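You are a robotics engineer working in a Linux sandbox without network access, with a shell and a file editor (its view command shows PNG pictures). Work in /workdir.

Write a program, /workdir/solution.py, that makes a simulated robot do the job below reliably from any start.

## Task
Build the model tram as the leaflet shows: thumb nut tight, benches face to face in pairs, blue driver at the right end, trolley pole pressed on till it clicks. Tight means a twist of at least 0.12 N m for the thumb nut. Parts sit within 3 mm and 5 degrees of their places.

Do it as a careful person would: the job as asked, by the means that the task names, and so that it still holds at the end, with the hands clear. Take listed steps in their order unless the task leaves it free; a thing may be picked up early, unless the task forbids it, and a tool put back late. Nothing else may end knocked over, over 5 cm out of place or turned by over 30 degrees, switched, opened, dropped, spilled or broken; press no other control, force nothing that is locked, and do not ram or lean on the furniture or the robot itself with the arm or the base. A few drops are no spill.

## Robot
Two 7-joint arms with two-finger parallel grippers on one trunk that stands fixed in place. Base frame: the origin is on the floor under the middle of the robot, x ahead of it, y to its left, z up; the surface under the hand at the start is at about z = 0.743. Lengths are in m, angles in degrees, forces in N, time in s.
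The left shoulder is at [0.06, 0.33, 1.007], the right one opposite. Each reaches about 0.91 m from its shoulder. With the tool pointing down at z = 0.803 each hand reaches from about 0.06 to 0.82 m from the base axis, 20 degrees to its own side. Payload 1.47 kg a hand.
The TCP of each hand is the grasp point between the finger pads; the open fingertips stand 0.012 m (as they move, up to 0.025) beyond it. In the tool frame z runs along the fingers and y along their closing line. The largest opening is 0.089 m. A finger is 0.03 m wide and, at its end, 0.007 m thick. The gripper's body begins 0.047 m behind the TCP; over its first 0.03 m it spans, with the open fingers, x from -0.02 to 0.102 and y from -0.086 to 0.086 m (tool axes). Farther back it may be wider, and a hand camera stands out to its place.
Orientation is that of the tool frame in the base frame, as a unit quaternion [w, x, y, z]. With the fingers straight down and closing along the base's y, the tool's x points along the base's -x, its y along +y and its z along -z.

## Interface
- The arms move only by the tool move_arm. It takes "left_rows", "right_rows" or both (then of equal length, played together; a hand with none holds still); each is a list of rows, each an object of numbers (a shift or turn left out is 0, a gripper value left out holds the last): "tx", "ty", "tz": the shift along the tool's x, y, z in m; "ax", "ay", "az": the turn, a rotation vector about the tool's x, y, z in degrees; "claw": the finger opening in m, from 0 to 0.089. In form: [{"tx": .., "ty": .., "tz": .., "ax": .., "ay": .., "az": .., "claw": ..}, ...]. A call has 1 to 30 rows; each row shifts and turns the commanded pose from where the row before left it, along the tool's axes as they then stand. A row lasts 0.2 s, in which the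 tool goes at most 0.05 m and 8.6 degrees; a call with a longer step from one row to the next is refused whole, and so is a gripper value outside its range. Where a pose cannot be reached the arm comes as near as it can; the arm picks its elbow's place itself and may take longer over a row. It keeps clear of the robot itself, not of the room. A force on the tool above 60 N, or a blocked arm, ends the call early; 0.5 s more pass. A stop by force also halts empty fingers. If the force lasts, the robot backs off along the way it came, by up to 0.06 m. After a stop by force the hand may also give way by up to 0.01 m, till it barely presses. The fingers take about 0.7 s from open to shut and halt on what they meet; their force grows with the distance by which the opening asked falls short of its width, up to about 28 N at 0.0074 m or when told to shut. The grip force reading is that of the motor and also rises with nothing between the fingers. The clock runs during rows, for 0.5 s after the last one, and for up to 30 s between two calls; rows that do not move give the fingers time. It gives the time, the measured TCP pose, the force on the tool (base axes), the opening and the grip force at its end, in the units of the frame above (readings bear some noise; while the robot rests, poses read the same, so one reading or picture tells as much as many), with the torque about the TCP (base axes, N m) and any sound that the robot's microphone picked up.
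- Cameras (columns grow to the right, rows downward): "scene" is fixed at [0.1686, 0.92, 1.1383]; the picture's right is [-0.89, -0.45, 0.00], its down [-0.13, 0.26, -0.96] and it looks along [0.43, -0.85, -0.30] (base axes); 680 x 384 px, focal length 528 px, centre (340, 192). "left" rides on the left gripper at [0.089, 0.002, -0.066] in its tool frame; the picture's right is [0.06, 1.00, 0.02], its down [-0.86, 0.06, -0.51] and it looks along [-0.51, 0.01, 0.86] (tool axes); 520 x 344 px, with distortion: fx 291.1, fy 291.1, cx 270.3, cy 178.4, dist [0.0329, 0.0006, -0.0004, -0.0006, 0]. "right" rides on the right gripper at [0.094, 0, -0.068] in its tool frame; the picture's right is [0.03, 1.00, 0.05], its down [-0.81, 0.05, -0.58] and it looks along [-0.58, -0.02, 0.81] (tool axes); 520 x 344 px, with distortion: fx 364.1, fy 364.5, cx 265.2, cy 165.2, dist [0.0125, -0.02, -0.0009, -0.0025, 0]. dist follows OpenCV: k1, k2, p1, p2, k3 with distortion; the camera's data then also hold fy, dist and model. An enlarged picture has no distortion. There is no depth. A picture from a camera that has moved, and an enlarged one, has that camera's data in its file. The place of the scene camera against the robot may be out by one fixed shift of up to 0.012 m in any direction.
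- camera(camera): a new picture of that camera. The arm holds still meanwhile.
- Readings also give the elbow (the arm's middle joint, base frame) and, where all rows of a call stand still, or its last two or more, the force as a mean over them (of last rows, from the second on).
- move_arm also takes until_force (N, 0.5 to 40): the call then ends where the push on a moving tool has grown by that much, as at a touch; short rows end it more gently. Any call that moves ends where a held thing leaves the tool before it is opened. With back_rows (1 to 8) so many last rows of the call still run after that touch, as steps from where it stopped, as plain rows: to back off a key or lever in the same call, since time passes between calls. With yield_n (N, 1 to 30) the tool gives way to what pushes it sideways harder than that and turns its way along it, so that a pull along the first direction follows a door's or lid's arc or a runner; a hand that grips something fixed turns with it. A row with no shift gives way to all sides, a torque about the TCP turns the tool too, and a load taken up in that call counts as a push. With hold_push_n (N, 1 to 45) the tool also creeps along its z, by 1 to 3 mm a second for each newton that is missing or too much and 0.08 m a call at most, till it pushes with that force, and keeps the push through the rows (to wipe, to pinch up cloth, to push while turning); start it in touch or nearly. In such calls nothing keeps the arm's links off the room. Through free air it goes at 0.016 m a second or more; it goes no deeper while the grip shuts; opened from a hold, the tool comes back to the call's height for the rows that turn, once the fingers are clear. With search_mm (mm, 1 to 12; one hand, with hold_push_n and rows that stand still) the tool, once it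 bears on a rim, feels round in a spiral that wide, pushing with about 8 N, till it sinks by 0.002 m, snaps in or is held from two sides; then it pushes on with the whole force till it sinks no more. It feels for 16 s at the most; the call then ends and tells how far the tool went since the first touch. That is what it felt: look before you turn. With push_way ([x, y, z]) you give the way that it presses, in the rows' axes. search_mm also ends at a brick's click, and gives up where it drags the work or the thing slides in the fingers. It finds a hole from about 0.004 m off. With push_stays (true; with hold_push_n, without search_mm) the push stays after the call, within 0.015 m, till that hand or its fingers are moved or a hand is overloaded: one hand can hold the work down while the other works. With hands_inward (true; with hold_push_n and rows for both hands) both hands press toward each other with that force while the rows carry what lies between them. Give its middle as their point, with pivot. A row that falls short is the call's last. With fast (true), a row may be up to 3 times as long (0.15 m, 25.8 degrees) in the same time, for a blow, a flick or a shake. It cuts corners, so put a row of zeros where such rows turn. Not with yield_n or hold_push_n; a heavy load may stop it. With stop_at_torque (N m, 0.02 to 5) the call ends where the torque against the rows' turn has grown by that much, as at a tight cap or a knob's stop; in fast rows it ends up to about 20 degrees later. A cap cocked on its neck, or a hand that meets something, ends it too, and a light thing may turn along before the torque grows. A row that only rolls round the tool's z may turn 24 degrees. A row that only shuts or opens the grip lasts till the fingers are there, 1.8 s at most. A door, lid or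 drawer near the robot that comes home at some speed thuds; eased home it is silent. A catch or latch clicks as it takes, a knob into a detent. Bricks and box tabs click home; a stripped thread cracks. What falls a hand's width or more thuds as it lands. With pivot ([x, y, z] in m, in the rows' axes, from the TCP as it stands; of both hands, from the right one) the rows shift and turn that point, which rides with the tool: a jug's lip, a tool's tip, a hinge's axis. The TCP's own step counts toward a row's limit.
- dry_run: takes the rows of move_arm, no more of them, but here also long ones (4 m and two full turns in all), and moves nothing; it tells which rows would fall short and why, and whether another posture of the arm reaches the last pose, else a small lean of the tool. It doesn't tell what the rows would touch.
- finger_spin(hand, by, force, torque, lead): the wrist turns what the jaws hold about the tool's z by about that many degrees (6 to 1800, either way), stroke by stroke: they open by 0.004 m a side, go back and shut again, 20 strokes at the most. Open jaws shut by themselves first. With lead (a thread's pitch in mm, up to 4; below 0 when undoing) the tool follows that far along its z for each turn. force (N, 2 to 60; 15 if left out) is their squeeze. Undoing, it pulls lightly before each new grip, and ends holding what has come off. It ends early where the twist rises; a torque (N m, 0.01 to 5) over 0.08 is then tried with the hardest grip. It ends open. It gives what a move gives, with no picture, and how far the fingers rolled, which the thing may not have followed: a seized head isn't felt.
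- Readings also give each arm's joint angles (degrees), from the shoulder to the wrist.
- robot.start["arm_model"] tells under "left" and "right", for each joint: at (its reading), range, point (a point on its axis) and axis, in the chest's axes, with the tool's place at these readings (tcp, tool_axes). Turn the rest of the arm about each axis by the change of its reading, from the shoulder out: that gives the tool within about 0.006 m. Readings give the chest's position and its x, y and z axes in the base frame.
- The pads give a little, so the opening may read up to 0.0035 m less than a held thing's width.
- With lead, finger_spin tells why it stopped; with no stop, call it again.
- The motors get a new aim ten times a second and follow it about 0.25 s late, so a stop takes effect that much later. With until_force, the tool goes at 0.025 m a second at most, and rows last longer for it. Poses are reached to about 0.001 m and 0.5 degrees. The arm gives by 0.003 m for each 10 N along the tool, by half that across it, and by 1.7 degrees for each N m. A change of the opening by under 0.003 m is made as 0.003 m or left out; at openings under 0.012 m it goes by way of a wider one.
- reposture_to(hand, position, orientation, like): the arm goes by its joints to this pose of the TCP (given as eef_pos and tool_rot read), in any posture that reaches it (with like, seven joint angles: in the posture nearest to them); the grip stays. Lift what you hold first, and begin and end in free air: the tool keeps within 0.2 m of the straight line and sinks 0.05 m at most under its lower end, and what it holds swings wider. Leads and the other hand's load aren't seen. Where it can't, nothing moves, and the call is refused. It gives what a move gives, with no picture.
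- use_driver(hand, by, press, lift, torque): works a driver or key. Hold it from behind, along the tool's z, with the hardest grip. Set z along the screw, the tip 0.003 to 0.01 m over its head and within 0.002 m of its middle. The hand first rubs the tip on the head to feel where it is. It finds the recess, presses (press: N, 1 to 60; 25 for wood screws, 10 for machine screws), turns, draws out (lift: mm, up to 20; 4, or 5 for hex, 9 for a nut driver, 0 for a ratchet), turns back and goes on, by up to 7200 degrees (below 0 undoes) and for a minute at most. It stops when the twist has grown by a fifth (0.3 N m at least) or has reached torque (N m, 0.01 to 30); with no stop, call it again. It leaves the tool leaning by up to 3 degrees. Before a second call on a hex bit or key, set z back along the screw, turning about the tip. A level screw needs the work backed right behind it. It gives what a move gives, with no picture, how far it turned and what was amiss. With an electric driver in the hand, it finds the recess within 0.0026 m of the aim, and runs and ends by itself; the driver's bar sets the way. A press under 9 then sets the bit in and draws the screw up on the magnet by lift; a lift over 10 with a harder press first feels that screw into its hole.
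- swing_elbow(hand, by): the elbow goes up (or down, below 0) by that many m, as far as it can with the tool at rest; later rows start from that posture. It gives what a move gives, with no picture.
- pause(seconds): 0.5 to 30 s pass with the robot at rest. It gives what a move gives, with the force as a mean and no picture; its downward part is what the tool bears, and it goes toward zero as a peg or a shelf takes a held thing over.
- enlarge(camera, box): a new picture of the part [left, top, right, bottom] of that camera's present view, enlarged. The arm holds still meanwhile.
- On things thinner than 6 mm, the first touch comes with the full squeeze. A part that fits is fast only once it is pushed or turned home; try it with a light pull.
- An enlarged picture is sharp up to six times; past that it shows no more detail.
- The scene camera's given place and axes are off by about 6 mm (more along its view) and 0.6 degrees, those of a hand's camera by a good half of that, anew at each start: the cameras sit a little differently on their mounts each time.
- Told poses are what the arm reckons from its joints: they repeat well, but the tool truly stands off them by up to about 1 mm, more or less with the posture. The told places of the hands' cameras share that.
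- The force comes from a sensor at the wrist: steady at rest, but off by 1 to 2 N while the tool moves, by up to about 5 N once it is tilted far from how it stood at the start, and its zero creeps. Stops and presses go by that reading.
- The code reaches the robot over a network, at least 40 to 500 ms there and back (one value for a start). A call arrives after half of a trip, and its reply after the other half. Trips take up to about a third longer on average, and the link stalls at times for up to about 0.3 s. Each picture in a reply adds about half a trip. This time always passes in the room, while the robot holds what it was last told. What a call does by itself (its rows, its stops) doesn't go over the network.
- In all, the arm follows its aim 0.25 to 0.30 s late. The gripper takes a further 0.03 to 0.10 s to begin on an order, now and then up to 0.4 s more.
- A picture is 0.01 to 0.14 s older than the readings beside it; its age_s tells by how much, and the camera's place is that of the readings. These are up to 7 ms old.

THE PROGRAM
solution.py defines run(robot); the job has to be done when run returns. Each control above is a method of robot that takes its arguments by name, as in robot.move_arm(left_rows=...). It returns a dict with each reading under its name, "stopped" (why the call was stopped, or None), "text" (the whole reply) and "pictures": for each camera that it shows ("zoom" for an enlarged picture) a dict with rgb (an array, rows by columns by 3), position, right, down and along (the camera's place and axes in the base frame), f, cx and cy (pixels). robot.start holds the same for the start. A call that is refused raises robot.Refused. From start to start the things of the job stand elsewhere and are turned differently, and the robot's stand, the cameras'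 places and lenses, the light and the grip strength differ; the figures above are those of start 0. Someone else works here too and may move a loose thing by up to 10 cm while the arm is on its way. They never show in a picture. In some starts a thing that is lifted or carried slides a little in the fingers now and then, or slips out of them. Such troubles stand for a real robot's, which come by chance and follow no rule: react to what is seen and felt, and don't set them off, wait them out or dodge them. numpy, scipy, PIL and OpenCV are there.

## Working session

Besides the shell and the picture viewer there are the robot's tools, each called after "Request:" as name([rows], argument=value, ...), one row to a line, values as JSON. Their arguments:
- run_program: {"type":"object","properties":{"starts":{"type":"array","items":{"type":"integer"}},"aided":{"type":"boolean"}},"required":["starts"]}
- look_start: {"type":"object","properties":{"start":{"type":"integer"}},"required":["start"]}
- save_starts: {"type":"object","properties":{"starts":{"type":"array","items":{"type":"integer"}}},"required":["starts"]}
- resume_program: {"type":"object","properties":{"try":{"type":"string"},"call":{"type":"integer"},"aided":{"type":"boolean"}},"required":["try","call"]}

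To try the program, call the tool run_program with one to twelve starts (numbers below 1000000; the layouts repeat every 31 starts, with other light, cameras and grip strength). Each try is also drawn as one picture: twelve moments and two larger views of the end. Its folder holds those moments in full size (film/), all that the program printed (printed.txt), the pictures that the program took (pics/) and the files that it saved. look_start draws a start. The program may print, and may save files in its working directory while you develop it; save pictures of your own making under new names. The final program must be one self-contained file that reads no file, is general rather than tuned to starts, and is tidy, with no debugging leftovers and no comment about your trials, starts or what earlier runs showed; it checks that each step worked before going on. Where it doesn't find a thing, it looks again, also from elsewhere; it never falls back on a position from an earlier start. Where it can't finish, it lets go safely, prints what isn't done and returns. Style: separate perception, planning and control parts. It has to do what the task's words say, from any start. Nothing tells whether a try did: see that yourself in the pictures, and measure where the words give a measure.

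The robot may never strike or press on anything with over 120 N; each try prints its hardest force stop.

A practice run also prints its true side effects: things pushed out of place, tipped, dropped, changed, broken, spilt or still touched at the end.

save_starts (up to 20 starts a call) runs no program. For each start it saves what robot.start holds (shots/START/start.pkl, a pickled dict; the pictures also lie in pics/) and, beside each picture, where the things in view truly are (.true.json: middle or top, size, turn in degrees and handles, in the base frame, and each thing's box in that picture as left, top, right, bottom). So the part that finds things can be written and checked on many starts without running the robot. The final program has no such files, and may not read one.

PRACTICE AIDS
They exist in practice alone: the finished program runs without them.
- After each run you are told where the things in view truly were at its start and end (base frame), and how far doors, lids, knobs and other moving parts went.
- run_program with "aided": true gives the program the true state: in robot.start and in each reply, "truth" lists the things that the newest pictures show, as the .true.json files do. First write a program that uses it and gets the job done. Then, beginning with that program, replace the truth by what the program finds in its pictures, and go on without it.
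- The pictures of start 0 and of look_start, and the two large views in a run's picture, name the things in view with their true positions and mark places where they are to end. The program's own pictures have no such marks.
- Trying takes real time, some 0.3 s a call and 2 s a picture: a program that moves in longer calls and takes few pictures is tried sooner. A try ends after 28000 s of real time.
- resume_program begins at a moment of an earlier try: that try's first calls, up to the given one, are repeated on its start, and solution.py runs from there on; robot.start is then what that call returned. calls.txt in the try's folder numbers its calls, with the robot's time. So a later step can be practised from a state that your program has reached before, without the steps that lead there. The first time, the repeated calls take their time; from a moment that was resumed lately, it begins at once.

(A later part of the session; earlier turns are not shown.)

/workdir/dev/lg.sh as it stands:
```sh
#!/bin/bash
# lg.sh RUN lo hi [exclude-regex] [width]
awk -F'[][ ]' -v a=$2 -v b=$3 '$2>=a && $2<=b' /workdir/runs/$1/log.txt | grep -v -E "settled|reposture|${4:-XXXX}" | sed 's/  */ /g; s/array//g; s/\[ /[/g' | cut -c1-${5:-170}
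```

```bash
cd /workdir && dev/lg.sh 057_start148 74 330 'note (?!plinth)' 170 | grep -v 'note [^p]' | head -50; cat src/h_eyes.py
```

```text
[81 124s] fit _calibrate floor q=0.92 n=956 [0.09 -0.25 -2.67 -0. 0. 0.06]
[81 124s] fit _calibrate floor q=0.92 n=1011 [-0.03 0.06 -0.04 0.1 2.04 0.01]
[84 128s] fit _calibrate floor q=0.70 n=1089 [0.79 2.27 0.94 -0. -0. -0.11]
[84 128s] fit _calibrate floor q=0.71 n=1097 [-0.14 -0.02 -0.32 -0.32 -0.08 0.13]
[87 132s] fit _calibrate floor q=0.89 n=981 [-6.87 -0.71 -1.65 -0. -0. 0.09]
[87 132s] fit _calibrate floor q=0.88 n=1010 [0.08 0.08 0. -0.39 -1.33 -0.02]
[90 136s] fit _calibrate floor q=0.73 n=1057 [2.98 0.25 0.59 0. -0. 0.08]
[90 136s] fit _calibrate floor q=0.73 n=1059 [-0.01 0.01 -0.05 0.05 -0.04 -0.02]
[93 140s] fit _calibrate floor q=0.93 n=917 [0.45 8.11 0.19 0. -0. 0.02]
[93 140s] fit _calibrate floor q=0.93 n=971 [0.03 -0.06 0.08 0.3 -1.71 0.02]
[96 143s] fit _calibrate floor q=0.85 n=1004 [0.25 -3.64 1.02 0. -0. -0.05]
[96 143s] fit _calibrate floor q=0.84 n=1000 [0.06 -0.01 -0.16 0.11 -0.14 0.05]
[96 143s] CAL left 730.12 [-0.58 -4.6 6.83 0.01 -0.23 -0.08]
[96 143s] TABLE -2.0 [410.59 78.62] [0. -697.5] [762.74 611.17] [986.01 -2.06 875.22]
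[104 156s] note plinth [694. 43. 763.] 74 [0. 0. 1.]
[107 156s] note passenger [529. -150. 750.] -5 [0. -0. 1.]
[135 215s] note peg [778. -315. 738.] 43 [0. -0. 1.]
[135 215s] note pole [845. -327. 739.] -134 [0.23 0.97 -0.02]
[152 250s] fit _fit_or_forget plinth q=0.74 n=1215 [1.08 1. 0.05 -0. -0. 0.02]
[152 250s] mark plinth 0.73280424
[152 250s] fit _read_mark plinth q=0.75 n=1243 [-0.1 -0. 0.04 -0. -0. -0.03]
[152 250s] PLAN None left cab [602. 110. 759.] cost 3.0 w48 lean 0 up [0. -0. 1.] [759. 280. 731.] [0. -0. 1.] to 0
[157 268s] fit _fit_or_forget cab q=0.70 n=921 [0.24 0.32 -0.43 -0. 0. 0.09]
[161 276s] grasp 48.0/48 [-0.19 0. -0.19 0. -0.01 0. ] [-0.1 -0.3 0.2]
[165 282s] fit check_load cab q=0.79 n=786 [-0.54 1.12 0.18 0.03 -0.67 0.07]
[165 282s] fit check_load cab q=0.80 n=784 [-0.66 1.13 0.34 -0. -0.61 0.06]
[167 287s] felt True 4.48 above goal; xy [0.83 -0.44] F [0. -0.2 0.2]
[169 290s] PLAN None left plinth [695. 44. 763.] cost 0.7 w20 lean 0 up [0. 0. 1.] [620. 40. 731.] [0. 0. 1.] to 0
[173 297s] fit _fit_or_forget plinth q=0.33 n=675 [4.67 6.11 -0.05 0. 0. 0.06]
[173 297s] SETBACK the plinth is not where it was 1
[178 302s] note plinth [750. 15. 763.] 74 [0. 0. 1.]
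[189 322s] PIN plinth [750. 15. 763.] 12 (([756., 13., 762.]), ([-0. , -0.22, -0.97])) 0.78
[192 333s] fit _fit_or_forget plinth q=0.70 n=558 [-0.04 0.35 0. -0. -0. 0.19]
[192 333s] SETBACK the plinth is not where it was 1
[198 343s] note plinth [750. 15. 763.] 74 [0. 0. 1.]
[209 362s] PIN plinth [750. 15. 763.] 12 (([758., 19., 762.]), ([-0. , -0.21, -0.98])) 0.76
[212 372s] fit _fit_or_forget plinth q=0.71 n=559 [-1.77 -2.62 -0.01 -0. -0. 0.18]
[212 372s] SETBACK the plinth is not where it was 1
[218 382s] note plinth [750. 15. 763.] 73 [0. 0. 1.]
[229 402s] PIN plinth [750. 15. 763.] 12 (([756., 12., 762.]), ([-0. , -0.22, -0.98])) 0.77
[232 411s] fit _fit_or_forget plinth q=0.70 n=558 [-0.18 0.16 -0. -0. -0. 0.2 ]
[232 411s] SETBACK the plinth is not where it was 1
[238 421s] note plinth [750. 15. 763.] 74 [0. 0. 1.]
[249 441s] PIN plinth [750. 15. 763.] 12 (([756., 12., 762.]), ([-0. , -0.23, -0.97])) 0.77
[252 451s] fit _fit_or_forget plinth q=0.71 n=558 [-0.54 -1.38 0.02 -0. -0. 0.11]
[252 451s] SETBACK the plinth is not where it was 1
[258 461s] note plinth [750. 15. 763.] 74 [0. 0. 1.]
[269 480s] PIN plinth [750. 15. 763.] 12 (([749., 15., 763.]), ([0.01, 0.03, -1. ])) 0.79
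[272 490s] fit _fit_or_forget plinth q=0.62 n=566 [-1.04 3.49 -0.02 0. 0. -0.53]
[272 490s] SETBACK the plinth is not where it was 1


# ======================================================================================
# Control: looking at things
# ======================================================================================

class Eyes:
    """Carries the hand cameras to where they are needed and keeps the world up to date."""
    STATIONS = ((60, 90, 15), (290, -90, 22), (500, -90, 5))
    MORE_STATIONS = ((560, -60, 0), (400, 60, 25), (170, -60, 25), (0, 45, 15))
    CALIBRATION_VIEWS = ((115, 25), (70, -12), (20, 30), (-20, -12), (-70, 30), (-115, -5))

    def __init__(self, rig, world):
        self.rig, self.world, self.table = rig, world, world.table
        self.doubted, self.refuted = set(), []

    def _tour(self, sides, stations):
        """Takes each arm to high places over its half of the table, and yields it at each."""
        for side, (y, yaw, tilt) in itertools.product(sides, stations):
            arm, outward = self.rig.use(side), SIDES[side]
            arm.open_wide()
            with contextlib.suppress(Setback):
                self.rig.reach_any(arm, (viewpoint(arm.mount, np.array([620, outward * (y - inward), self.table.level]),
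                                                   490, attitude(outward * yaw, tilt, 17), 0) for inward in (0, 60, 120)))
                yield arm

    def _circle(self, target, distance, angles):
        """Takes the nearer arm around a target, and yields it at each pair of roll and tilt."""
        for around, tilt in angles:
            arm = self.rig.nearest(target)
            arm.open_wide()
            self._look_at(arm, target, distance, heading(target - shoulder(arm.side)) + around, tilt)
            yield arm

    def _look_at(self, arm, target, distance, yaw, tilt):
        self.rig.reach_any(arm, viewpoints(self.world.terrain(), arm, target, distance, yaw, tilt))

    def get_bearings(self):
        """Finds the table's outline and height, and calibrates both cameras on the tram's floor."""
        self.table.shots, views, sightings = [], {side: [] for side in SIDES}, []
        for arm in self._tour(SIDES, self.STATIONS):
            arm.correction = np.eye(4)
            evidence = Evidence(arm.picture(), [])
            views[arm.side].append(evidence.view)
            self.table.add(evidence)
            sightings += [Sighting([evidence], body, AT_ANY_LEVEL) for blob in evidence.blobs()
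                          for _, body in guesses(evidence, blob, ['floor'], [self.table.level])[:1]]
        floor = max(sightings, key=lambda sighting: sighting.score + 0.3 * min(0.7, sighting.shown), default=None)
        if not floor or floor.score < 0.62:
            raise Setback("the tram's floor was not seen")
        self.table.outline()
        levels = [self._calibrate(self.rig.use(side), floor.body) for side in reversed(SIDES)]
        for side, arm in self.rig.arms.items():
            for view in views[side]:
                view.pose = view.pose @ arm.correction
        self.table.level = np.mean(levels)
        self.table.outline()

    def _calibrate(self, arm, floor):
        """Corrects an arm's camera from views all around the floor, and returns the height that it lies at."""
        fits = []
        for roll, tilt in self.CALIBRATION_VIEWS:
            yaw = heading(floor.middle - shoulder(arm.side)) + SIDES[arm.side] * roll
            self._look_at(arm, floor.middle, 230 + 4 * max(0, 10 - tilt), yaw, tilt)
            view = arm.picture(floor.hull)
            rough = Fit(floor, [view], freedom=AT_ANY_LEVEL, reach=14)
            fits.append(Fit(rough.body, [view], freedom=ANY_POSE, reach=2))
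            floor = rough.body if fits[-1].quality > 0.6 else floor
        fits = [fit for fit in fits if fit.quality > 0.6]
        if len(fits) < 5:
            raise Setback(f'the {arm.side} camera could not be calibrated')
        arm.correction, pose = calibrate(fits)
        return pose[2, 3]

    def survey(self):
        """Looks over the table, from more places while anything is missing."""
        for arm in self._grand_tour():
            self.scan(arm)
            if not any(map(self.world.is_short_of, COUNTS)):
                return

    def _grand_tour(self):
        return itertools.chain(self._tour(SIDES, self.STATIONS), self._tour(SIDES, self.MORE_STATIONS))

    def search_everywhere(self, kind):
        """Looks all over the table for a missing part, then closely at whatever may be it or hide it."""
        world = self.world
        for surplus in (name for name in COUNTS if len(world.of_kind(name)) > world.left_to_build(name)):
            world.distrust(world.of_kind(surplus))
        self.search(kind)
        spots = [body.middle + 8 * Z for body in world.loose if body.kind in FIXTURES]
        if 'floor' in world.model:
            spots += list(apply(world.model['floor'].pose, [(x, y, 15 - abs(y)) for y in (0, -40, 40) for x in (-75, 0, 75)]))
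        for spot in spots:
            if not world.of_kind(kind):
                self._follow_up(kind, spot, 40)

    def search(self, kind, point=None):
        """Looks around a point, or else from all stations, for a missing part that may lie any way and on anything."""
        world, leads, followed = self.world, [], []
        self.doubted.add(kind)
        if point is not None:
            point = np.r_[point[:2], world.terrain().height(point) + 12]
            leads.append((0.3, point))
        for arm in self._grand_tour() if point is None else self._circle(point, 350, ((60, 15), (-60, 15), (0, 15))):
            evidence = self.scan(arm)
            leads += clues(evidence, kind, self.table) if world.is_short_of(kind) else []
            new = (spot for strength, spot in sorted(leads, key=lambda lead: -lead[0]) if strength > 0.2
                   and all(norm(spot - old) > 15 + SHAPES[kind].radius / 4 for old in followed))
            for spot in itertools.islice(new, 2):
                if world.is_short_of(kind):
                    followed.append(spot)
                    self._follow_up(kind, spot)
            if not world.is_short_of(kind) or point is None and world.of_kind(kind):
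                return

    def _follow_up(self, kind, spot, spread=15):
        body = self._pin_down(kind, spot, spread + SHAPES[kind].radius / 2, self.world.known())
        if body:
            body.examined = kind not in MARKS
            self.world.note(body)

    def _pin_down(self, kind, spot, spread, known):
        """Looks at a spot from three sides, and returns the part that lies there in whatever way, or None."""
        radius = SHAPES[kind].radius
        evidences = [Evidence(arm.picture(spot + (radius + spread + 8) * np.vstack([np.eye(3), -np.eye(3)])), known)
                     for arm in self._circle(spot, 200 + radius, ((100, -15), (0, 0), (-100, -15)))]
        body = find_in_any_pose(evidences, kind, spot, spread)
        ground = Terrain(self.table, [*self.world.loose, *self.world.model.values()])
        is_borne = body and ground.above(apply(body.pose, body.shape.skin), 8) < 6
        return body.at(at_rest(body, self.table.level)) if is_borne else None

    def scan(self, arm):
        """Takes in all that a camera sees from where it is, and returns the evidence of its wide view."""
        world, level = self.world, self.table.level
        wide = Evidence(arm.picture(), world.known())
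        world.loose = [body for body in world.loose if not wide.denies(body)]
        kinds = [kind for kind in COUNTS if world.left_to_build(kind)]
        wide.explain(world.known())
        for blob in wide.blobs():
            spot = wide.view.on_level(blob.mean(0), level)
            if not wide.is_worth_a_look(blob, spot) or self.table.edge_gap(spot) < 0:
                continue
            corners = wide.view.on_level([blob.min(0) - 10, blob.max(0) + 10], level)
            close = Evidence(arm.picture(corners), world.known())
            for body in recognise(close, kinds, level):
                if (world.is_short_of(body.kind) or not self.doubted) and not any(map(body.is_same, self.refuted)):
                    world.note(body)
            wide.explain(world.known())
            if wide.covered[blob[:, 1], blob[:, 0]].mean() < 0.2 and any(close.sharpness(b) > 0.4 for b in close.main_blobs()):
                world.note(stray(wide.view, blob, level))
        return wide

    def doubt(self, body):
        self.doubted.add(body.kind)
        body.examined = False

    def examine(self, body):
        """Looks closer where needed: at how a part that may have fallen lies, at a mark, or into the rack."""
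        if body.examined:
            return
        if body.kind in (*self.doubted, 'pole'):
            found = self._pin_down(body.kind, body.middle, 12, self.world.known(body))
            if not found:
                self.refuted.append(body)
                self._give_up_on(body)
            body.pose = found.pose
        if body.kind in MARKS:
            self._read_mark(body)
        if body.kind == 'rack':
            self._check_slots(body)
        body.examined = True

    def _give_up_on(self, body):
        self.world.forget(body)
        raise Lost(f'the {body.kind} is not where it was', body.kind, body.middle)

    def _fit_or_forget(self, body, views, freedom, reach):
        fit = Fit(body, views, self.world.known(body), freedom, reach)
        paints, _ = Evidence(views[-1], self.world.known(body)).rate(fit.body)
        if fit.quality + paints < 1.15 or fit.quality < (0.45 if body.kind in self.doubted else 0.55):
            self._give_up_on(body)
        return fit.pose

    def _read_mark(self, body):
        arm = self.rig.nearest(body.middle)
        arm.open_wide()
        outward = heading(body.middle - shoulder(arm.side))
        for face in sorted(ENDS, key=lambda face: abs(abs(wrap(heading(face * body.pose[:3, 1]) - outward)) - 110)):
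            self._look_at(arm, apply(body.pose, face * body.shape.high * Y), 240, heading(face * body.pose[:3, 1]), 0)
            view, others = arm.picture(body.surroundings(6)), self.world.known(body)
            body.pose = self._fit_or_forget(body, [view], RESTING, 5)
            front, back = sorted((body.pose, body.pose @ ABOUT_FACE[body.kind]), key=lambda p: apply(inv(p), view.eye)[1])
            strength = mark_strength(view, body.at(front), others)
            if strength is not None:
                body.pose = Fit(body.at(front if strength > 0.3 else back), [view], others, RESTING, 2).pose
                return
        raise Setback(f'the front of the {body.kind} cannot be seen')

    def _check_slots(self, rack):
        arm = self.rig.nearest(rack.middle)
        arm.open_wide()
        outward = heading(rack.middle - shoulder(arm.side))
        self._look_at(arm, rack.middle, 260, outward + wrap(2 * (heading(rack.pose[:, 1]) - outward)) / 2, 0)
        self.world.forget(rack)
        evidence = Evidence(arm.picture(rack.surroundings(55)), self.world.known())
        best = max((Sighting([evidence], Body('rack', rack.pose, shape), reach=7)
                    for shape in VARIANTS['rack'] + VARIANTS['full rack']), key=lambda sighting: sighting.score)
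        for body in best.body.members() if best.is_sound else ():
            body.examined = body.kind == 'rack'
            self.world.note(body)

    def locate(self, arm, body):
        """Finds the exact pose of a loose body in front of the hand."""
        looks_round = body.kind in FIGURES and abs(body.pose[2, 2]) > 0.9
        freedom = RESTING * (1, 1, 1, 1, 1, 0.001 if looks_round else 1)
        body.pose = self._fit_or_forget(body, [arm.picture(body.surroundings(10))], freedom, 7)

    def find_model(self):
        """Looks for the model from high above, in case that it was moved."""
        model, others = self.world.assembly('plinth', True)
        for arm in self._circle(model.middle, 420, ((0, 15), (50, 15), (-50, 15))):
            sighting = find_again(Evidence(arm.picture(), others), model)
            if sighting.is_sound:
                self.world.move_model(self.world.model['plinth'], sighting.body.pose)
                return
        raise Stuck('the model cannot be found', 'plinth')

    def check_load(self, arm, views, freedom=IN_FINGERS):
        """Finds how the held part sits in the fingers; it may have slid."""
        held, others, axes = arm.carried, self.world.known(), arm.pose[:3, :3]
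        steady = Fit(held, views, others, freedom, 2, axes)
        slid = Fit(held, views, others, SLIDING, 10, axes)
        best = slid if slid.quality > steady.quality + 0.08 else steady
        if best.quality < 0.35 or not arm.holds():
            raise Setback(f'the {held.kind} does not sit right in the fingers')
        arm.load.pose = inv(arm.pose) @ best.pose

    def line_up(self, arm, seat, first):
        """Finds, in the same pictures, the held part and what it goes on."""
        if first:
            plinth = self.world.model['plinth']
            self.world.move_model(plinth, shift(z=self.table.level - plinth.pose[2, 3]) @ plinth.pose)
        (base, others), held = self.world.assembly(seat.base), arm.carried
        views = [arm.picture()]
        if held.shape.radius < 50:
            views.append(arm.picture(np.vstack([held.hull, held.at(self.world.place_of(seat)).surroundings(8)])))
        self.check_load(arm, views)
        if seat.kind == 'pole':
            arm.load.pose = inv(arm.pose) @ swivelled(views[-1], arm.carried)
        fit = Fit(base, views, [*others, arm.carried], *((NUDGED, 6) if first else (UNMOVED, 1.5)))
        if fit.quality > 0.55:
            self.world.move_model(self.world.model[seat.base], fit.pose)
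        elif first:
            raise Lost('the model is not where it was', 'plinth', base.middle)

    def floor_skew(self, arm, helper):
        """Finds the floor and the plinth each by itself, and returns the angle between them; zero if it does not show."""
        world, view = self.world, arm.picture()
        floor, plinth = (Fit(world.model[name], [view], [*world.known(world.model[name]), helper.hand], NUDGED, 6)
                         for name in ('floor', 'plinth'))
        if min(floor.quality, plinth.quality) < 0.6:
            return 0.0
        world.move_model(world.model['floor'], floor.pose)
        world.model['plinth'].pose = plinth.pose
        return wrap(heading(floor.pose[:, 0]) - heading(plinth.pose[:, 0]))

    def check_heading(self, arm, seat):
        """Makes sure that the pole points along the roof; once it has clicked, it no longer turns."""
        pole = self.world.model[seat.name]
        view = arm.picture(pole.surroundings(15))
        fit = Fit(pole.at(shift(z=LOOSE_HEIGHTS['pole']) @ pole.pose), [view], self.world.known(pole), SEATED, 2)
        pose = swivelled(view, fit.body)
        if fit.quality > 0.5 and abs(gap(pose, pole.pose)[5]) > 2.2:
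            self.world.loosen(seat).pose = pose
            raise Changed(f'the {seat.name} points aside')

    def check_seated(self, arm, seat):
        """Makes sure that a part which was let go sits in its place."""
        part = self.world.model[seat.name]
        if not self._is_seated(seat, [arm.picture(part.surroundings(20))]):
            self.find_model()
            if not self._is_seated_after_all(seat):
                del self.world.model[seat.name]
                raise Lost(f'the {seat.name} does not sit in its place', seat.kind, part.middle)

    def inspect_model(self):
        """Looks at the parts that are in doubt; strikes those that have left their seats from the model, and returns them."""
        world, whole = self.world, []
        views = {seat: [] for seat in world.unchecked if seat.name in world.model}
        if views:
            model, others = world.assembly('plinth', True)
            for arm in self._circle(model.middle, 290, ((90, 22), (-30, 8))):
                whole.append(arm.picture(model.hull))
                for seat in views:
                    views[seat].append(arm.picture(world.model[seat.name].surroundings(12)))
            world.move_model(world.model['plinth'], Fit(model, whole, others, NUDGED, 6).pose)
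        doubtful = [seat for seat in views if not self._sits(world.model[seat.name], views[seat])]
        if doubtful:
            self.find_model()
        gone = [seat for seat in doubtful if not self._is_seated_after_all(seat)]
        world.unchecked = []
        return [world.model.pop(seat.name) for seat in gone]

    def _is_seated_after_all(self, seat):
        part = self.world.model[seat.name]
        return self._is_seated(seat, [arm.picture(part.surroundings(20))
                                      for arm in self._circle(part.middle, 230, ((60, 10), (-60, 10)))])

    def _is_seated(self, seat, views):
        world, part = self.world, self.world.model[seat.name]
        base, others = world.assembly(seat.base, but=part)
        below = Fit(base, views, others, NUDGED, 4)
        if below.quality > 0.5 and below.count > 80:
            world.move_model(world.model[seat.base], below.pose)
        fit = self._sits(part, views)
        if fit:
            part.pose = shift(*fit.pose[:2, 3], part.pose[2, 3]) @ turn(Z * (heading(fit.pose[:, 1]) - 90))
        return bool(fit)

    def _sits(self, part, views):
        """The fit of a part of the model if views show it where it belongs, else None."""
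        snug, free = (Fit(part, views, self.world.known(part), freedom, reach) for freedom, reach in ((SEATED, 2), (LET_GO, 5)))
        fit = free if free.quality > snug.quality + 0.15 else snug
        return fit if fit.quality > 0.5 and sits_at(fit.body, part.pose) else Nonegrep: warning: ? at start of expression
```

```bash
cd /workdir && cat src/i_hands.py
```

```text
# ======================================================================================
# Control: taking, handing over, setting down and building in
# ======================================================================================

class Hands:
    """Carries out plans, checking each step by touch and by sight."""
    STROKE, PITCH = 240.0, 1.0
    ASTRIDE, SQUARE, OFF_BOTTOM = 9.0, 0.7, 0.5
    PECKS = [0.45 * np.sqrt(k) * apply(turn(Z * 137.5 * k), X)[:2] for k in range(20)]
    PECKS_ASLANT = [(x, 0) for x in (0, 0, 1.1, -1.1, 2.2, -2.2)]

    def __init__(self, rig, eyes, world):
        self.rig, self.eyes, self.world = rig, eyes, world

    def take(self, plan):
        arm = self._approach(plan, plan.width + SPREAD)
        self._grasp(arm, plan)
        self.world.loose.remove(plan.body)
        arm.follow([shift(z=14) @ arm.aim], 5)
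        return arm

    def slide(self, plan):
        arm, way = self._approach(plan, 0), shift(*(plan.goal - plan.body.pose)[:2, 3])
        self._come_down(arm, plan)
        self.world.loose.remove(plan.body)
        if plan.manner == 'pushing':
            arm.feel(way @ arm.pose, 4, 6)
        else:
            arm.bear_down(5, [{}] * 4 + rows_through(arm.aim, [way @ arm.aim], 3))
        self._back_off(arm)

    def draw_model(self, plan):
        arm = self.rig.use(plan.side)
        arm.set_opening(plan.width + SPREAD)
        self.rig.reach(arm, plan.tool @ BACKED_OFF)
        self._grasp(arm, plan)
        start, arm.load = arm.pose, None
        arm.feel(shift(*(plan.goal - plan.body.pose)[:2, 3]) @ start, 4, 15)
        self.world.move_model(plan.body, shift(*(arm.pose - start)[:2, 3]) @ plan.body.pose)
        self._let_go(arm)
        self.eyes.find_model()

    def _approach(self, plan, opening):
        """Brings a hand before the body of a plan and takes a last look at that; returns the arm."""
        arm, expected = self.rig.use(plan.side), plan.tool
        arm.set_opening(opening)
        self.rig.reach(arm, expected @ BACKED_OFF)
        self.eyes.locate(arm, plan.body)
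        if norm(gap(plan.tool, expected)) > 7:
            raise Changed(f'the {plan.body.kind} lies a little differently')
        return arm

    def _come_down(self, arm, plan):
        tool = plan.tool
        arm.settle(tool @ BACKED_OFF, 1)
        touched = arm.feel(tool @ shift(z=-5), 5) or arm.feel(tool, 1.5)
        if touched and norm(gap(arm.pose, tool)[:3]) > 3:
            self._back_off(arm)
            raise Setback(f'the fingers met something on their way to the {plan.body.kind}')
        if touched:
            arm.follow([shift(z=1.5) @ arm.aim])

    def _grasp(self, arm, plan):
        body, tool = plan.body, plan.tool
        self._come_down(arm, plan)
        arm.set_opening(0)
        arm.width = max(arm.opening, 4) if plan.manner == 'rough' else plan.width
        if not arm.holds():
            self._let_go(arm)
            raise Setback(f'the fingers did not close on the {body.kind}')
        nominal = inv(plan.grip)
        arm.load = body.at(nudge(nominal, gap(inv(arm.pose) @ tool, np.eye(4)) * (1, 0, 1, 0, 1, 0), np.zeros(3)))
        arm.load.examined = True

    def _back_off(self, arm):
        arm.follow([within_reach(arm.aim @ BACKED_OFF, arm.side)], 12)

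    def _let_go(self, arm):
        arm.load = None
        arm.set_opening(arm.width + 10)
        self._back_off(arm)

    def hand_over(self, giver, plan):
        """Lets the other hand take the held part, and returns that arm."""
        onward, taker = plan.onward, self.rig.arms[plan.onward.side]
        self.eyes.check_load(giver, [giver.picture(giver.carried.surroundings(10))])
        self.rig.reach(giver, plan.goal @ inv(giver.load.pose))
        taker.set_opening(onward.width + SPREAD)
        self.rig.reach(taker, giver.carried.pose @ onward.grip @ BACKED_OFF, [giver.hand, giver.carried])
        views = [arm.picture(giver.carried.surroundings(10)) for arm in (giver, taker)]
        views[1].fingers += views[0].fingers
        self.eyes.check_load(giver, views)
        self._grasp(taker, replace(onward, body=giver.carried))
        self._let_go(giver)
        giver.follow([STEP_ASIDE[giver.side] @ giver.aim])
        self.rig.park(giver)
        self.eyes.check_load(taker, [taker.picture(taker.carried.surroundings(5))], HANDED_OVER)
        return taker

    def set_down(self, arm, plan):
        """Stands the held part on the table; if it was turned over, it will be looked at again."""
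        goal = plan.goal
        self.rig.reach(arm, shift(z=22) @ goal @ inv(arm.load.pose))
        self.eyes.check_load(arm, [arm.picture(arm.carried.surroundings(10))])
        arm.settle(shift(z=10) @ goal @ inv(arm.load.pose), 1)
        body = self._lower(arm, goal)
        body.examined = True
        if goal[2, :3] @ plan.body.pose[2, :3] < 0.999:
            self.eyes.doubt(body)

    def put_away(self, arm, on_the_spot=False):
        """Frees a hand of a part that may have turned in it, feeling its way down from well above the table."""
        arm.load.examined = False
        if not on_the_spot:
            goals = Planner(self.world, arm.carried).set_downs(arm)
            self.rig.reach_any(arm, (shift(z=40) @ goal @ inv(arm.load.pose) for goal in goals))
        return self._lower(arm, shift(z=self.world.table.level - arm.carried.hull[:, 2].min()) @ arm.carried.pose)

    def _lower(self, arm, goal):
        arm.feel(shift(z=-5) @ goal @ inv(arm.load.pose), 1.5, 3)
        body = arm.load.at(shift(*(arm.carried.pose - goal)[:2, 3]) @ goal)
        self.world.note(body)
        self._let_go(arm)
        return body

    def build_in(self, arm, seat, plan):
        """Brings the held part over its seat, lowers it in and lets go."""
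        if seat.kind == 'pole':
            self.rig.listen()
        likeness = inv(plan.ending)
        arm.load.pose = arm.load.pose @ likeness
        self.rig.reach_any(arm, easiest_first(lookouts(self.world, seat) @ inv(arm.load.pose), arm.side))
        self.eyes.line_up(arm, seat, True)
        if not is_grip_usable(seat.kind, gap(arm.load.pose, inv(plan.grip) @ likeness)):
            raise Setback(f'the {seat.name} slid too far in the fingers')
        entry = best_entry(arm, self.world.place_of(seat))
        hover = self._tool_over(arm, seat, seat.depth + 4, slanted(entry, (-1.5, -1.5)))
        arm.settle(shift(z=arm.pose[2, 3] - hover[2, 3]) @ hover, 1)
        if arm.feel(hover, 4):
            raise Setback(f'the {seat.name} met something above its place')
        self._insert(arm, seat, entry)
        if seat.kind == 'nut':
            return self._tighten(arm, seat)
        self.world.fill(seat)
        self.world.unchecked.append(seat)
        self._let_go(arm)
        if seat.kind == 'pole' and not self.rig.clicked:
            self.eyes.check_heading(arm, seat)
        self.eyes.check_seated(arm, seat)
        self.world.unchecked.remove(seat)

    def _tool_over(self, arm, seat, height, slant=np.eye(4)):
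        return shift(z=height) @ self.world.place_of(seat) @ slant @ inv(arm.load.pose)

    def _height(self, arm, seat):
        return arm.carried.pose[2, 3] - self.world.place_of(seat)[2, 3]

    def _insert(self, arm, seat, entry):
        """Lowers the part till it bears, at slightly different spots till it sinks as far as it goes without force."""
        for attempt, (x, y) in enumerate(self.PECKS_ASLANT if entry else self.PECKS):
            if entry or attempt % 5 == 0:
                self.eyes.line_up(arm, seat, False)
            if entry:
                self._slip_in(arm, seat, entry, 2.5 if attempt else 1.5, shift(x, y))
            else:
                arm.settle(self._tool_over(arm, seat, seat.depth + 3, shift(x, y)), 2)
            arm.feel(self._tool_over(arm, seat, 3 if seat.kind == 'pole' else -5, shift(x, y)), 1.5)
            if self._height(arm, seat) < LOOSE_HEIGHTS.get(seat.kind, 0) + 2.7:
                return
            arm.follow([shift(z=4) @ arm.aim])
            if entry and attempt in (0, 3):
                self._feel_rim(arm, seat)
        raise Setback(f'the {seat.name} does not go in')

    def _feel_rim(self, arm, seat):
        """Stands the held part on the rim of its pocket, to learn how far it has slid along the fingers."""
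        aside = shift(y=2.5)
        arm.follow([shift(z=4) @ arm.aim])
        arm.settle(self._tool_over(arm, seat, self._height(arm, seat), aside), 1)
        if arm.feel(self._tool_over(arm, seat, 0, aside), 1.5):
            arm.load.pose = inv(arm.pose) @ shift(z=seat.depth - self._height(arm, seat)) @ arm.carried.pose
        arm.follow([shift(z=4) @ arm.aim])

    def _slip_in(self, arm, seat, entry, leeway, aside):
        """Dips a corner of the foot into its pocket, then slides it to each wall in turn and rights it there."""
        offsets, shares = [-leeway, -leeway], [1, 1]
        slants = [aside @ slanted(entry, offsets)]
        dipped = self._tool_over(arm, seat, 0, slants[0])
        arm.settle(shift(z=seat.depth + 2.5) @ dipped, 1)
        arm.feel(shift(z=self.OFF_BOTTOM) @ dipped, 1.2, 3)
        height = max(self.OFF_BOTTOM, arm.pose[2, 3] - dipped[2, 3] - 1)
        for k in range(len(entry)):
            for offsets[k], shares[k] in ((leeway / 2, 1), (leeway, 0), (0, 0)):
                slants.append(aside @ slanted(entry, offsets, shares))
        arm.follow([nudge(self._tool_over(arm, seat, height, slant), arm.offset) for slant in slants], 1)

    def _tighten(self, arm, seat):
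        """Screws the nut tight while the other hand keeps the plinth from turning along."""
        helper = self._hold_down(arm)
        if self._screw_down(arm, seat):
            self.world.fill(seat)
            with contextlib.suppress(Setback):
                self._square_floor(arm, helper)
        with contextlib.suppress(Setback):
            self._let_go(arm)
            helper.follow([shift(z=10) @ helper.aim], 5)
            self._back_off(helper)
            self.rig.park(arm)
            self.eyes.find_model()
        if seat.name not in self.world.model:
            raise GiveUp('the thumb nut does not get tight')

    def _hold_down(self, turning):
        helper = self.rig.arms[OTHER[turning.side]]
        helper.set_opening(0)
        tools = holding_down(self.world, helper.side)
        self.rig.reach_any(helper, (shift(z=10) @ tool @ BACKED_OFF for tool in tools), [turning.hand])
        helper.settle(helper.aim @ inv(BACKED_OFF), 1)
        if not helper.feel(shift(z=-16) @ helper.pose, 1.5):
            raise Setback('the plinth was not felt')
        helper.bear_down(14, [{}] * 12, push_stays=True)
        return helper

    def _screw_down(self, arm, seat):
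        """Turns the nut down its post stroke by stroke, and tells whether it got tight."""
        height = min(self._height(arm, seat), LOOSE_HEIGHTS['nut'])
        for _ in range(20):
            with contextlib.suppress(Setback):
                arm.set_opening(arm.width + 10)
                arm.twist(30 * round((arm.roll - self.STROKE / 2) / 30), 23)
                arm.settle(shift(*self.world.place_of(seat)[:3, 3] + Z * height - arm.carried.pose[:3, 3]) @ arm.pose, 1)
                roll, unloaded = arm.roll, arm.torque[2]
                arm.set_opening(0)
                arm.twist(self.STROKE, 6 if height < 1.5 else 20, stop_at_torque=0.12)
                height = max(0.0, height - self.PITCH * (roll - arm.roll) / 360)
                if height < 2.5 and (arm.stopped or arm.torque[2] - unloaded > 0.08) and self._draw_tight(arm, unloaded):
                    return True
        return False

    def _draw_tight(self, arm, unloaded):
        """Turns on in small steps till the nut bears a twist well over the one asked for, as read at rest."""
        for twist in np.linspace(0.2, 0.15, 20):
            if arm.roll < -140:
                break
            arm.twist(4, 2)
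            if arm.torque[2] - unloaded > twist:
                return True
        return False

    def _square_floor(self, arm, helper):
        """Turns the floor back in line with the plinth if screwing has skewed it, and draws the nut tight again."""
        floor, (grips, _), on_nut = self.world.model['floor'], seating_grips('floor'), arm.pose
        grip = min(grips.poses, key=lambda grip: abs(Posture(floor.pose @ grip, arm.side).roll))
        plan, arm.load = Plan(0, arm.side, floor, grip, grips.widths[0]), None
        arm.set_opening(plan.width + SPREAD)
        arm.twist(arm.roll - Posture(plan.tool, arm.side).roll, 23)
        skew = self.eyes.floor_skew(arm, helper)
        if abs(skew) < self.SQUARE:
            return
        self._come_down(arm, plan)
        for give in (0.3, 0.6, 0.9):
            if abs(skew) > self.SQUARE:
                arm.settle(plan.tool, 1)
                arm.set_opening(0)
                arm.twist(skew + np.sign(skew) * give, 1)
                arm.set_opening(plan.width + SPREAD)
                skew = self.eyes.floor_skew(arm, helper)
        flats = 30 * round(heading((inv(on_nut) @ arm.pose)[:, 0]) / 30)
        arm.settle(shift(*(floor.pose - on_nut)[:2, 3]) @ on_nut @ turn(Z * flats), 1)
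        unloaded = arm.torque[2]
        arm.set_opening(0)
        self._draw_tight(arm, unloaded)

    def press_on(self, seat):
        """Presses the pole with the fingertips astride its rod, and tells whether it has clicked."""
        if self.rig.clicked:
            return True
        top = self.world.place_of(seat) @ shift(z=POLE_BASE_HEIGHT + tip_length(self.ASTRIDE))
        tools = np.array([top @ turn(Z * flip) @ DOWN for flip in (0, 180)])
        arms = list(self.rig.arms.values())
        costs = np.array([[Posture(tool, arm.side).strain + norm(gap(tool, arm.pose)) / 100 for tool in tools] for arm in arms])
        which, flip = np.unravel_index(costs.argmin(), costs.shape)
        arm, tool = self.rig.use(arms[which].side), tools[flip]
        self.rig.reach(arm, tool @ BACKED_OFF)
        arm.settle(shift(z=20) @ tool, 2)
        arm.set_opening(self.ASTRIDE)
        if not arm.feel(shift(z=-8) @ tool, 1.5):
            raise Setback('the trolley pole was not felt')
        arm.press_till_click((12, 20, 28, 36, 45, 45))
        self._back_off(arm)
        return self.rig.clicked
```

```bash
cd /workdir && cat src/d_fallen.py; dev/lg.sh 057_start141 0 160 'note' 170 | grep -E 'CAL|calib|TABLE'; cat dev/rv.py
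```

```text
# ======================================================================================
# Perception: finding a part that may lie any way, as after a fall
# ======================================================================================

class Portraits:
    """What shows of a part from directions all around: evenly spread points, their paints, and its area."""

    def __init__(self, kind):
        shape, rises = SHAPES[kind], np.degrees(np.arcsin(np.linspace(-0.997, 0.997, 300)))
        frames = np.array([turn(Z * 137.5 * k) @ turn(Y * (90 - rise)) for k, rise in enumerate(rises)])[:, :3, :3]
        cell, shots = shape.radius / 32, []
        grid = pixel_grid((-36 * cell,) * 2, (36 * cell,) * 2, cell).reshape(-1, 2)
        for frame in frames:
            eye, rays = shape.middle + 280 * frame[:, 2], unit(grid @ frame[:, :2].T - 280 * frame[:, 2])
            depth, _, paint = shape.cast(eye, rays)
            hits = np.flatnonzero(np.isfinite(depth))
            some = hits[np.linspace(0, len(hits) - 1, 120).astype(int)]
            shots.append((eye + rays[some] * depth[some, None], paint[some], len(hits) * cell ** 2))
        self.shape, self.directions = shape, frames[:, :, 2]
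        self.points, self.paints, self.areas = map(np.array, zip(*shots))

    def explained_areas(self, poses, view, lead):
        """How much more of a view the part would explain at each pose, given each paint's lead in each pixel."""
        toward_eye = (view.eye - apply_each(poses, self.shape.middle[None])) @ poses[:, :3, :3]
        shot = (toward_eye[:, 0] @ self.directions.T).argmax(1)
        pixels = view.project(apply_each(poses, self.points[shot]))
        column, row = np.moveaxis(np.clip(np.rint(pixels), 0, view.size - 1).astype(int), -1, 0)
        return (lead[self.paints[shot], row, column] * view.shows(pixels)).mean(1) * self.areas[shot]


@functools.cache
def portraits_of(kind):
    return Portraits(kind)


def centred(shape, middles, turns):
    """The poses of a shape with its middle at some points."""
    poses = np.tile(np.eye(4), (len(middles), 1, 1))
    poses[:, :3, :3], poses[:, :3, 3] = turns.as_matrix(), middles - turns.apply(shape.middle)
    return poses


def likely_poses(evidences, kind, spot, spread):
    """Lets many random poses around a spot climb to where they explain most; returns the best ones, all different."""
    portraits, shape, random = portraits_of(kind), SHAPES[kind], np.random.default_rng(0)
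    turns = Rotation.from_quat(random.normal(size=(3000, 4)))
    middles = spot + random.uniform(-spread, spread, (len(turns), 3)) * (1, 1, 0.5)
    for scale, kept in zip(np.geomspace(1, 0.08, 14), np.geomspace(600, 60, 14).astype(int)):
        stride, count = scale * (4 + shape.radius / 12), 6000 // len(turns)
        steps = random.normal(size=(count, len(turns), 6)) * (np.arange(count) > 0)[:, None, None]
        parent = np.tile(np.arange(len(turns)), count)
        middles = middles[parent] + stride * steps[..., :3].reshape(-1, 3)
        turns = Rotation.from_rotvec(0.25 * scale * steps[..., 3:].reshape(-1, 3)) * turns[parent]
        poses = centred(shape, middles, turns)
        scores = sum(portraits.explained_areas(poses, evidence.view, evidence.blurred_lead(shape.paints, spot, stride / 2))
                     for evidence in evidences).reshape(count, -1)
        best = np.argsort(-scores.max(0))[:kept]
        best += scores.argmax(0)[best] * scores.shape[1]
        middles, turns = middles[best], turns[best]
    distinct = []
    for pose in centred(shape, middles, turns):
        if not any(norm(gap(pose @ likeness, other, shape.middle)) < 25 for other in distinct for likeness in likenesses(kind)):
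            distinct.append(pose)
    return distinct[:8]


def find_in_any_pose(evidences, kind, spot, spread):
    """The part that views from several sides show near a spot and that is not known yet, or None."""
    def is_real(sighting):
        parts = [other for other in evidences[0].known if other.kind not in FIXTURES]
        return sighting.is_sound and not any(sighting.body.is_same(part) or sighting.body.penetrates(part) for part in parts)

    def best_of(poses):
        sightings = [Sighting(evidences, Body(kind, pose), ANY_POSE / 2) for pose in poses]
        return max(sightings, key=lambda sighting: sighting.score + is_real(sighting))

    pose, middle = best_of(likely_poses(evidences, kind, spot, spread)).body.pose, SHAPES[kind].middle
    best = best_of([pose @ shift(*middle) @ turn(half_turn) @ shift(*-middle) for half_turn in 180 * np.eye(4, 3)] + [pose])
    return best.body if is_real(best) else None


def clues(evidence, kind, table):
    """The spots where a view best suggests a part of some kind, with the share of it that each would make up."""
    view, shape = evidence.view, SHAPES[kind]
    lead = np.maximum(evidence.lead[np.unique(shape.paints)].max(0), 0) * evidence.within
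    pixel = view.pixel_size(view.on_level(view.centre, table.level))
    share = cv2.GaussianBlur(lead, (0, 0), 0.35 * np.sqrt(np.median(portraits_of(kind).areas)) / pixel)
    found = []
    while len(found) < 4 and share.max() > 0.1:
        _, strength, _, (column, row) = cv2.minMaxLoc(share)
        distance = min(evidence.depth[row, column], norm(view.on_level((column, row), table.level) - view.eye))
        found.append((strength, view.eye + view.rays((column, row)) * (distance - 10)))
        cv2.circle(share, (column, row), int((shape.radius + 10) / pixel), 0, -1)
    return [(strength, spot) for strength, spot in found if table.edge_gap(spot) > -10]
[51 76s] TABLE 1.0 [335.81 76.15] [0. -620.87] [759.22 675.87] [920.57 51.86 887.5 ]
[58 88s] fit _calibrate floor q=0.88 n=1110 [1.97 1.49 1.09 -0. -0. 0.18]
[58 88s] fit _calibrate floor q=0.88 n=1107 [0.01 0.04 0.1 -0.5 -1.06 0. ]
[61 92s] fit _calibrate floor q=0.85 n=1129 [-2.04 -2.55 2.23 0. 0. 0.01]
[61 92s] fit _calibrate floor q=0.85 n=1130 [-0.02 -0.01 -0.02 0.03 0.01 -0.02]
[66 100s] fit _calibrate floor q=0.78 n=898 [-4.17 -3.39 -4.44 -0. -0. -0.05]
[66 100s] fit _calibrate floor q=0.79 n=892 [0.04 0.06 0.03 -0.33 -0.61 -0.04]
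[69 103s] fit _calibrate floor q=0.87 n=867 [2.24 -0.92 4.03 0. -0. 0.05]
[69 103s] fit _calibrate floor q=0.88 n=879 [0.06 -0.14 -0.21 -0.48 -2.07 0. ]
[72 107s] fit _calibrate floor q=0.89 n=1097 [3.76 -4.33 -2.2 0. 0. -0.07]
[72 107s] fit _calibrate floor q=0.88 n=1120 [-0.02 0.01 0.02 0.49 1.59 -0. ]
[75 111s] fit _calibrate floor q=0.95 n=1129 [2.2 2.66 2.44 0. -0. 0. ]
[75 111s] fit _calibrate floor q=0.95 n=1130 [0.03 -0.02 -0.05 -0.01 -0.13 0.02]
[75 111s] CAL right 739.07 [3.52 -5.06 1.46 -0.03 -0.18 0.07]
[83 128s] fit _calibrate floor q=0.93 n=1023 [-0.23 -0.8 0.58 0. 0. -0.11]
[83 128s] fit _calibrate floor q=0.92 n=1077 [-0.05 -0.05 0.09 0.9 2.11 -0. ]
[86 132s] fit _calibrate floor q=0.65 n=1064 [1.83 -0.2 -2.98 -0. -0. -0.01]
[86 132s] fit _calibrate floor q=0.64 n=1071 [-0.22 -0.01 -0.39 -0.31 -0.16 0.06]
[89 135s] fit _calibrate floor q=0.89 n=1111 [2.52 -1.36 1.59 -0. 0. 0.01]
[89 135s] fit _calibrate floor q=0.90 n=1106 [-0. 0.02 -0. 0.18 0.74 0. ]
[92 139s] fit _calibrate floor q=0.73 n=1097 [-0.04 -2.04 -1.34 -0. 0. 0.05]
[92 139s] fit _calibrate floor q=0.72 n=1100 [0.04 -0.03 0.14 -0.13 0.04 0.03]
[95 143s] fit _calibrate floor q=0.92 n=1082 [-1.59 -2.48 2.65 0. -0. -0.1 ]
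[95 143s] fit _calibrate floor q=0.92 n=1086 [-0.01 -0.03 0.01 -0.21 -1.46 0. ]
[98 147s] fit _calibrate floor q=0.85 n=1021 [-2.24 0.67 -2.27 0. 0. 0.09]
[98 147s] fit _calibrate floor q=0.84 n=1037 [0. -0.02 -0.01 0.23 0.4 0.05]
[98 147s] CAL left 740.29 [2.16 2.18 -0.34 -0.12 -0.01 -0.25]
[98 147s] TABLE 1.5 [334.84 56.3 ] [0. -601.13] [759.26 699.68] [923.86 52.41 884.18]
# run views: from rv import *; R=Run('016'); v=R.view(246); v.world, v.arm
from lib import *
def _unpack(p):
    if not p: return None
    b=Body(p[0],p[1].copy(),p[2] and Shape([Solid(*s) for s in p[2]])); b.examined=p[3]; return b
def world_of(st):
    t=Table(0); w=World(t); w.loose=[_unpack(p) for p in st['loose']]; w.model={k:_unpack(p) for k,p in st['model'].items()}; w.reserved=[_unpack(p) for p in st['reserved']]
    t.level,t.frame,t.low,t.high,l=st['table']; t.leaflet=_unpack(l); return w
class Run:
    def __init__(s,name):
        s.dir=sorted(glob.glob(f'/workdir/runs/{name}') or glob.glob(f'/workdir/runs/{name}*'))[0]; s.meta={d['n']:d for d in pickle.load(open(s.dir+'/views.pkl','rb'))}; s.states=pickle.load(open(s.dir+'/states.pkl','rb'))
        fs=sorted(glob.glob(s.dir+'/pics/*zoom.png'),key=lambda f:int(os.path.basename(f).split('_')[0])); s.files=dict(zip(s.meta,fs[len(fs)-len(s.meta):]))
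        if abs(len(fs)-len(s.meta))>1: print('pictures',len(fs),'views',len(s.meta))
    def view(s,n):
        d=dict(s.meta[n]); d['rgb']=cv2.imdecode(d['png'],1) if 'png' in d else cv2.imread(s.files[n])[...,::-1].copy()
        v=View(d,d['pose'],fingers_at(d['tool'],d['opening']),d['green']); v.n=n; v.tag=d['tag']; v.side=d['side']; v.tool=d['tool']; v.opening=d['opening']; v.world=world_of(d['state']); v.truth=d['truth']; v.arm=d['state']['arms'][v.side]
        l=_unpack(v.arm['load']); v.held=l and l.at(v.tool@l.pose); return v
if __name__=='__main__':
    R=Run(sys.argv[1]); ims=[]; ns=[]
    for a in sys.argv[2:]:
        if '-' in a: lo,hi=map(int,a.split('-')); ns+=[n for n in R.meta if lo<=n<=hi]
        else: ns.append(int(a))
    for n in ns:
        v=R.view(n); im=overlay(v,[] if os.environ.get('RAW') else [b for b in v.world.bodies()+[v.held] if b and b.kind!='leaflet'],scale=1,text=f'{n} {v.tag} {v.side}')
        k=float(os.environ.get('K',1)); ims.append(cv2.resize(im,None,fx=k,fy=k,interpolation=cv2.INTER_AREA))
    sheet(ims,min(len(ims),int(3/k)))
```

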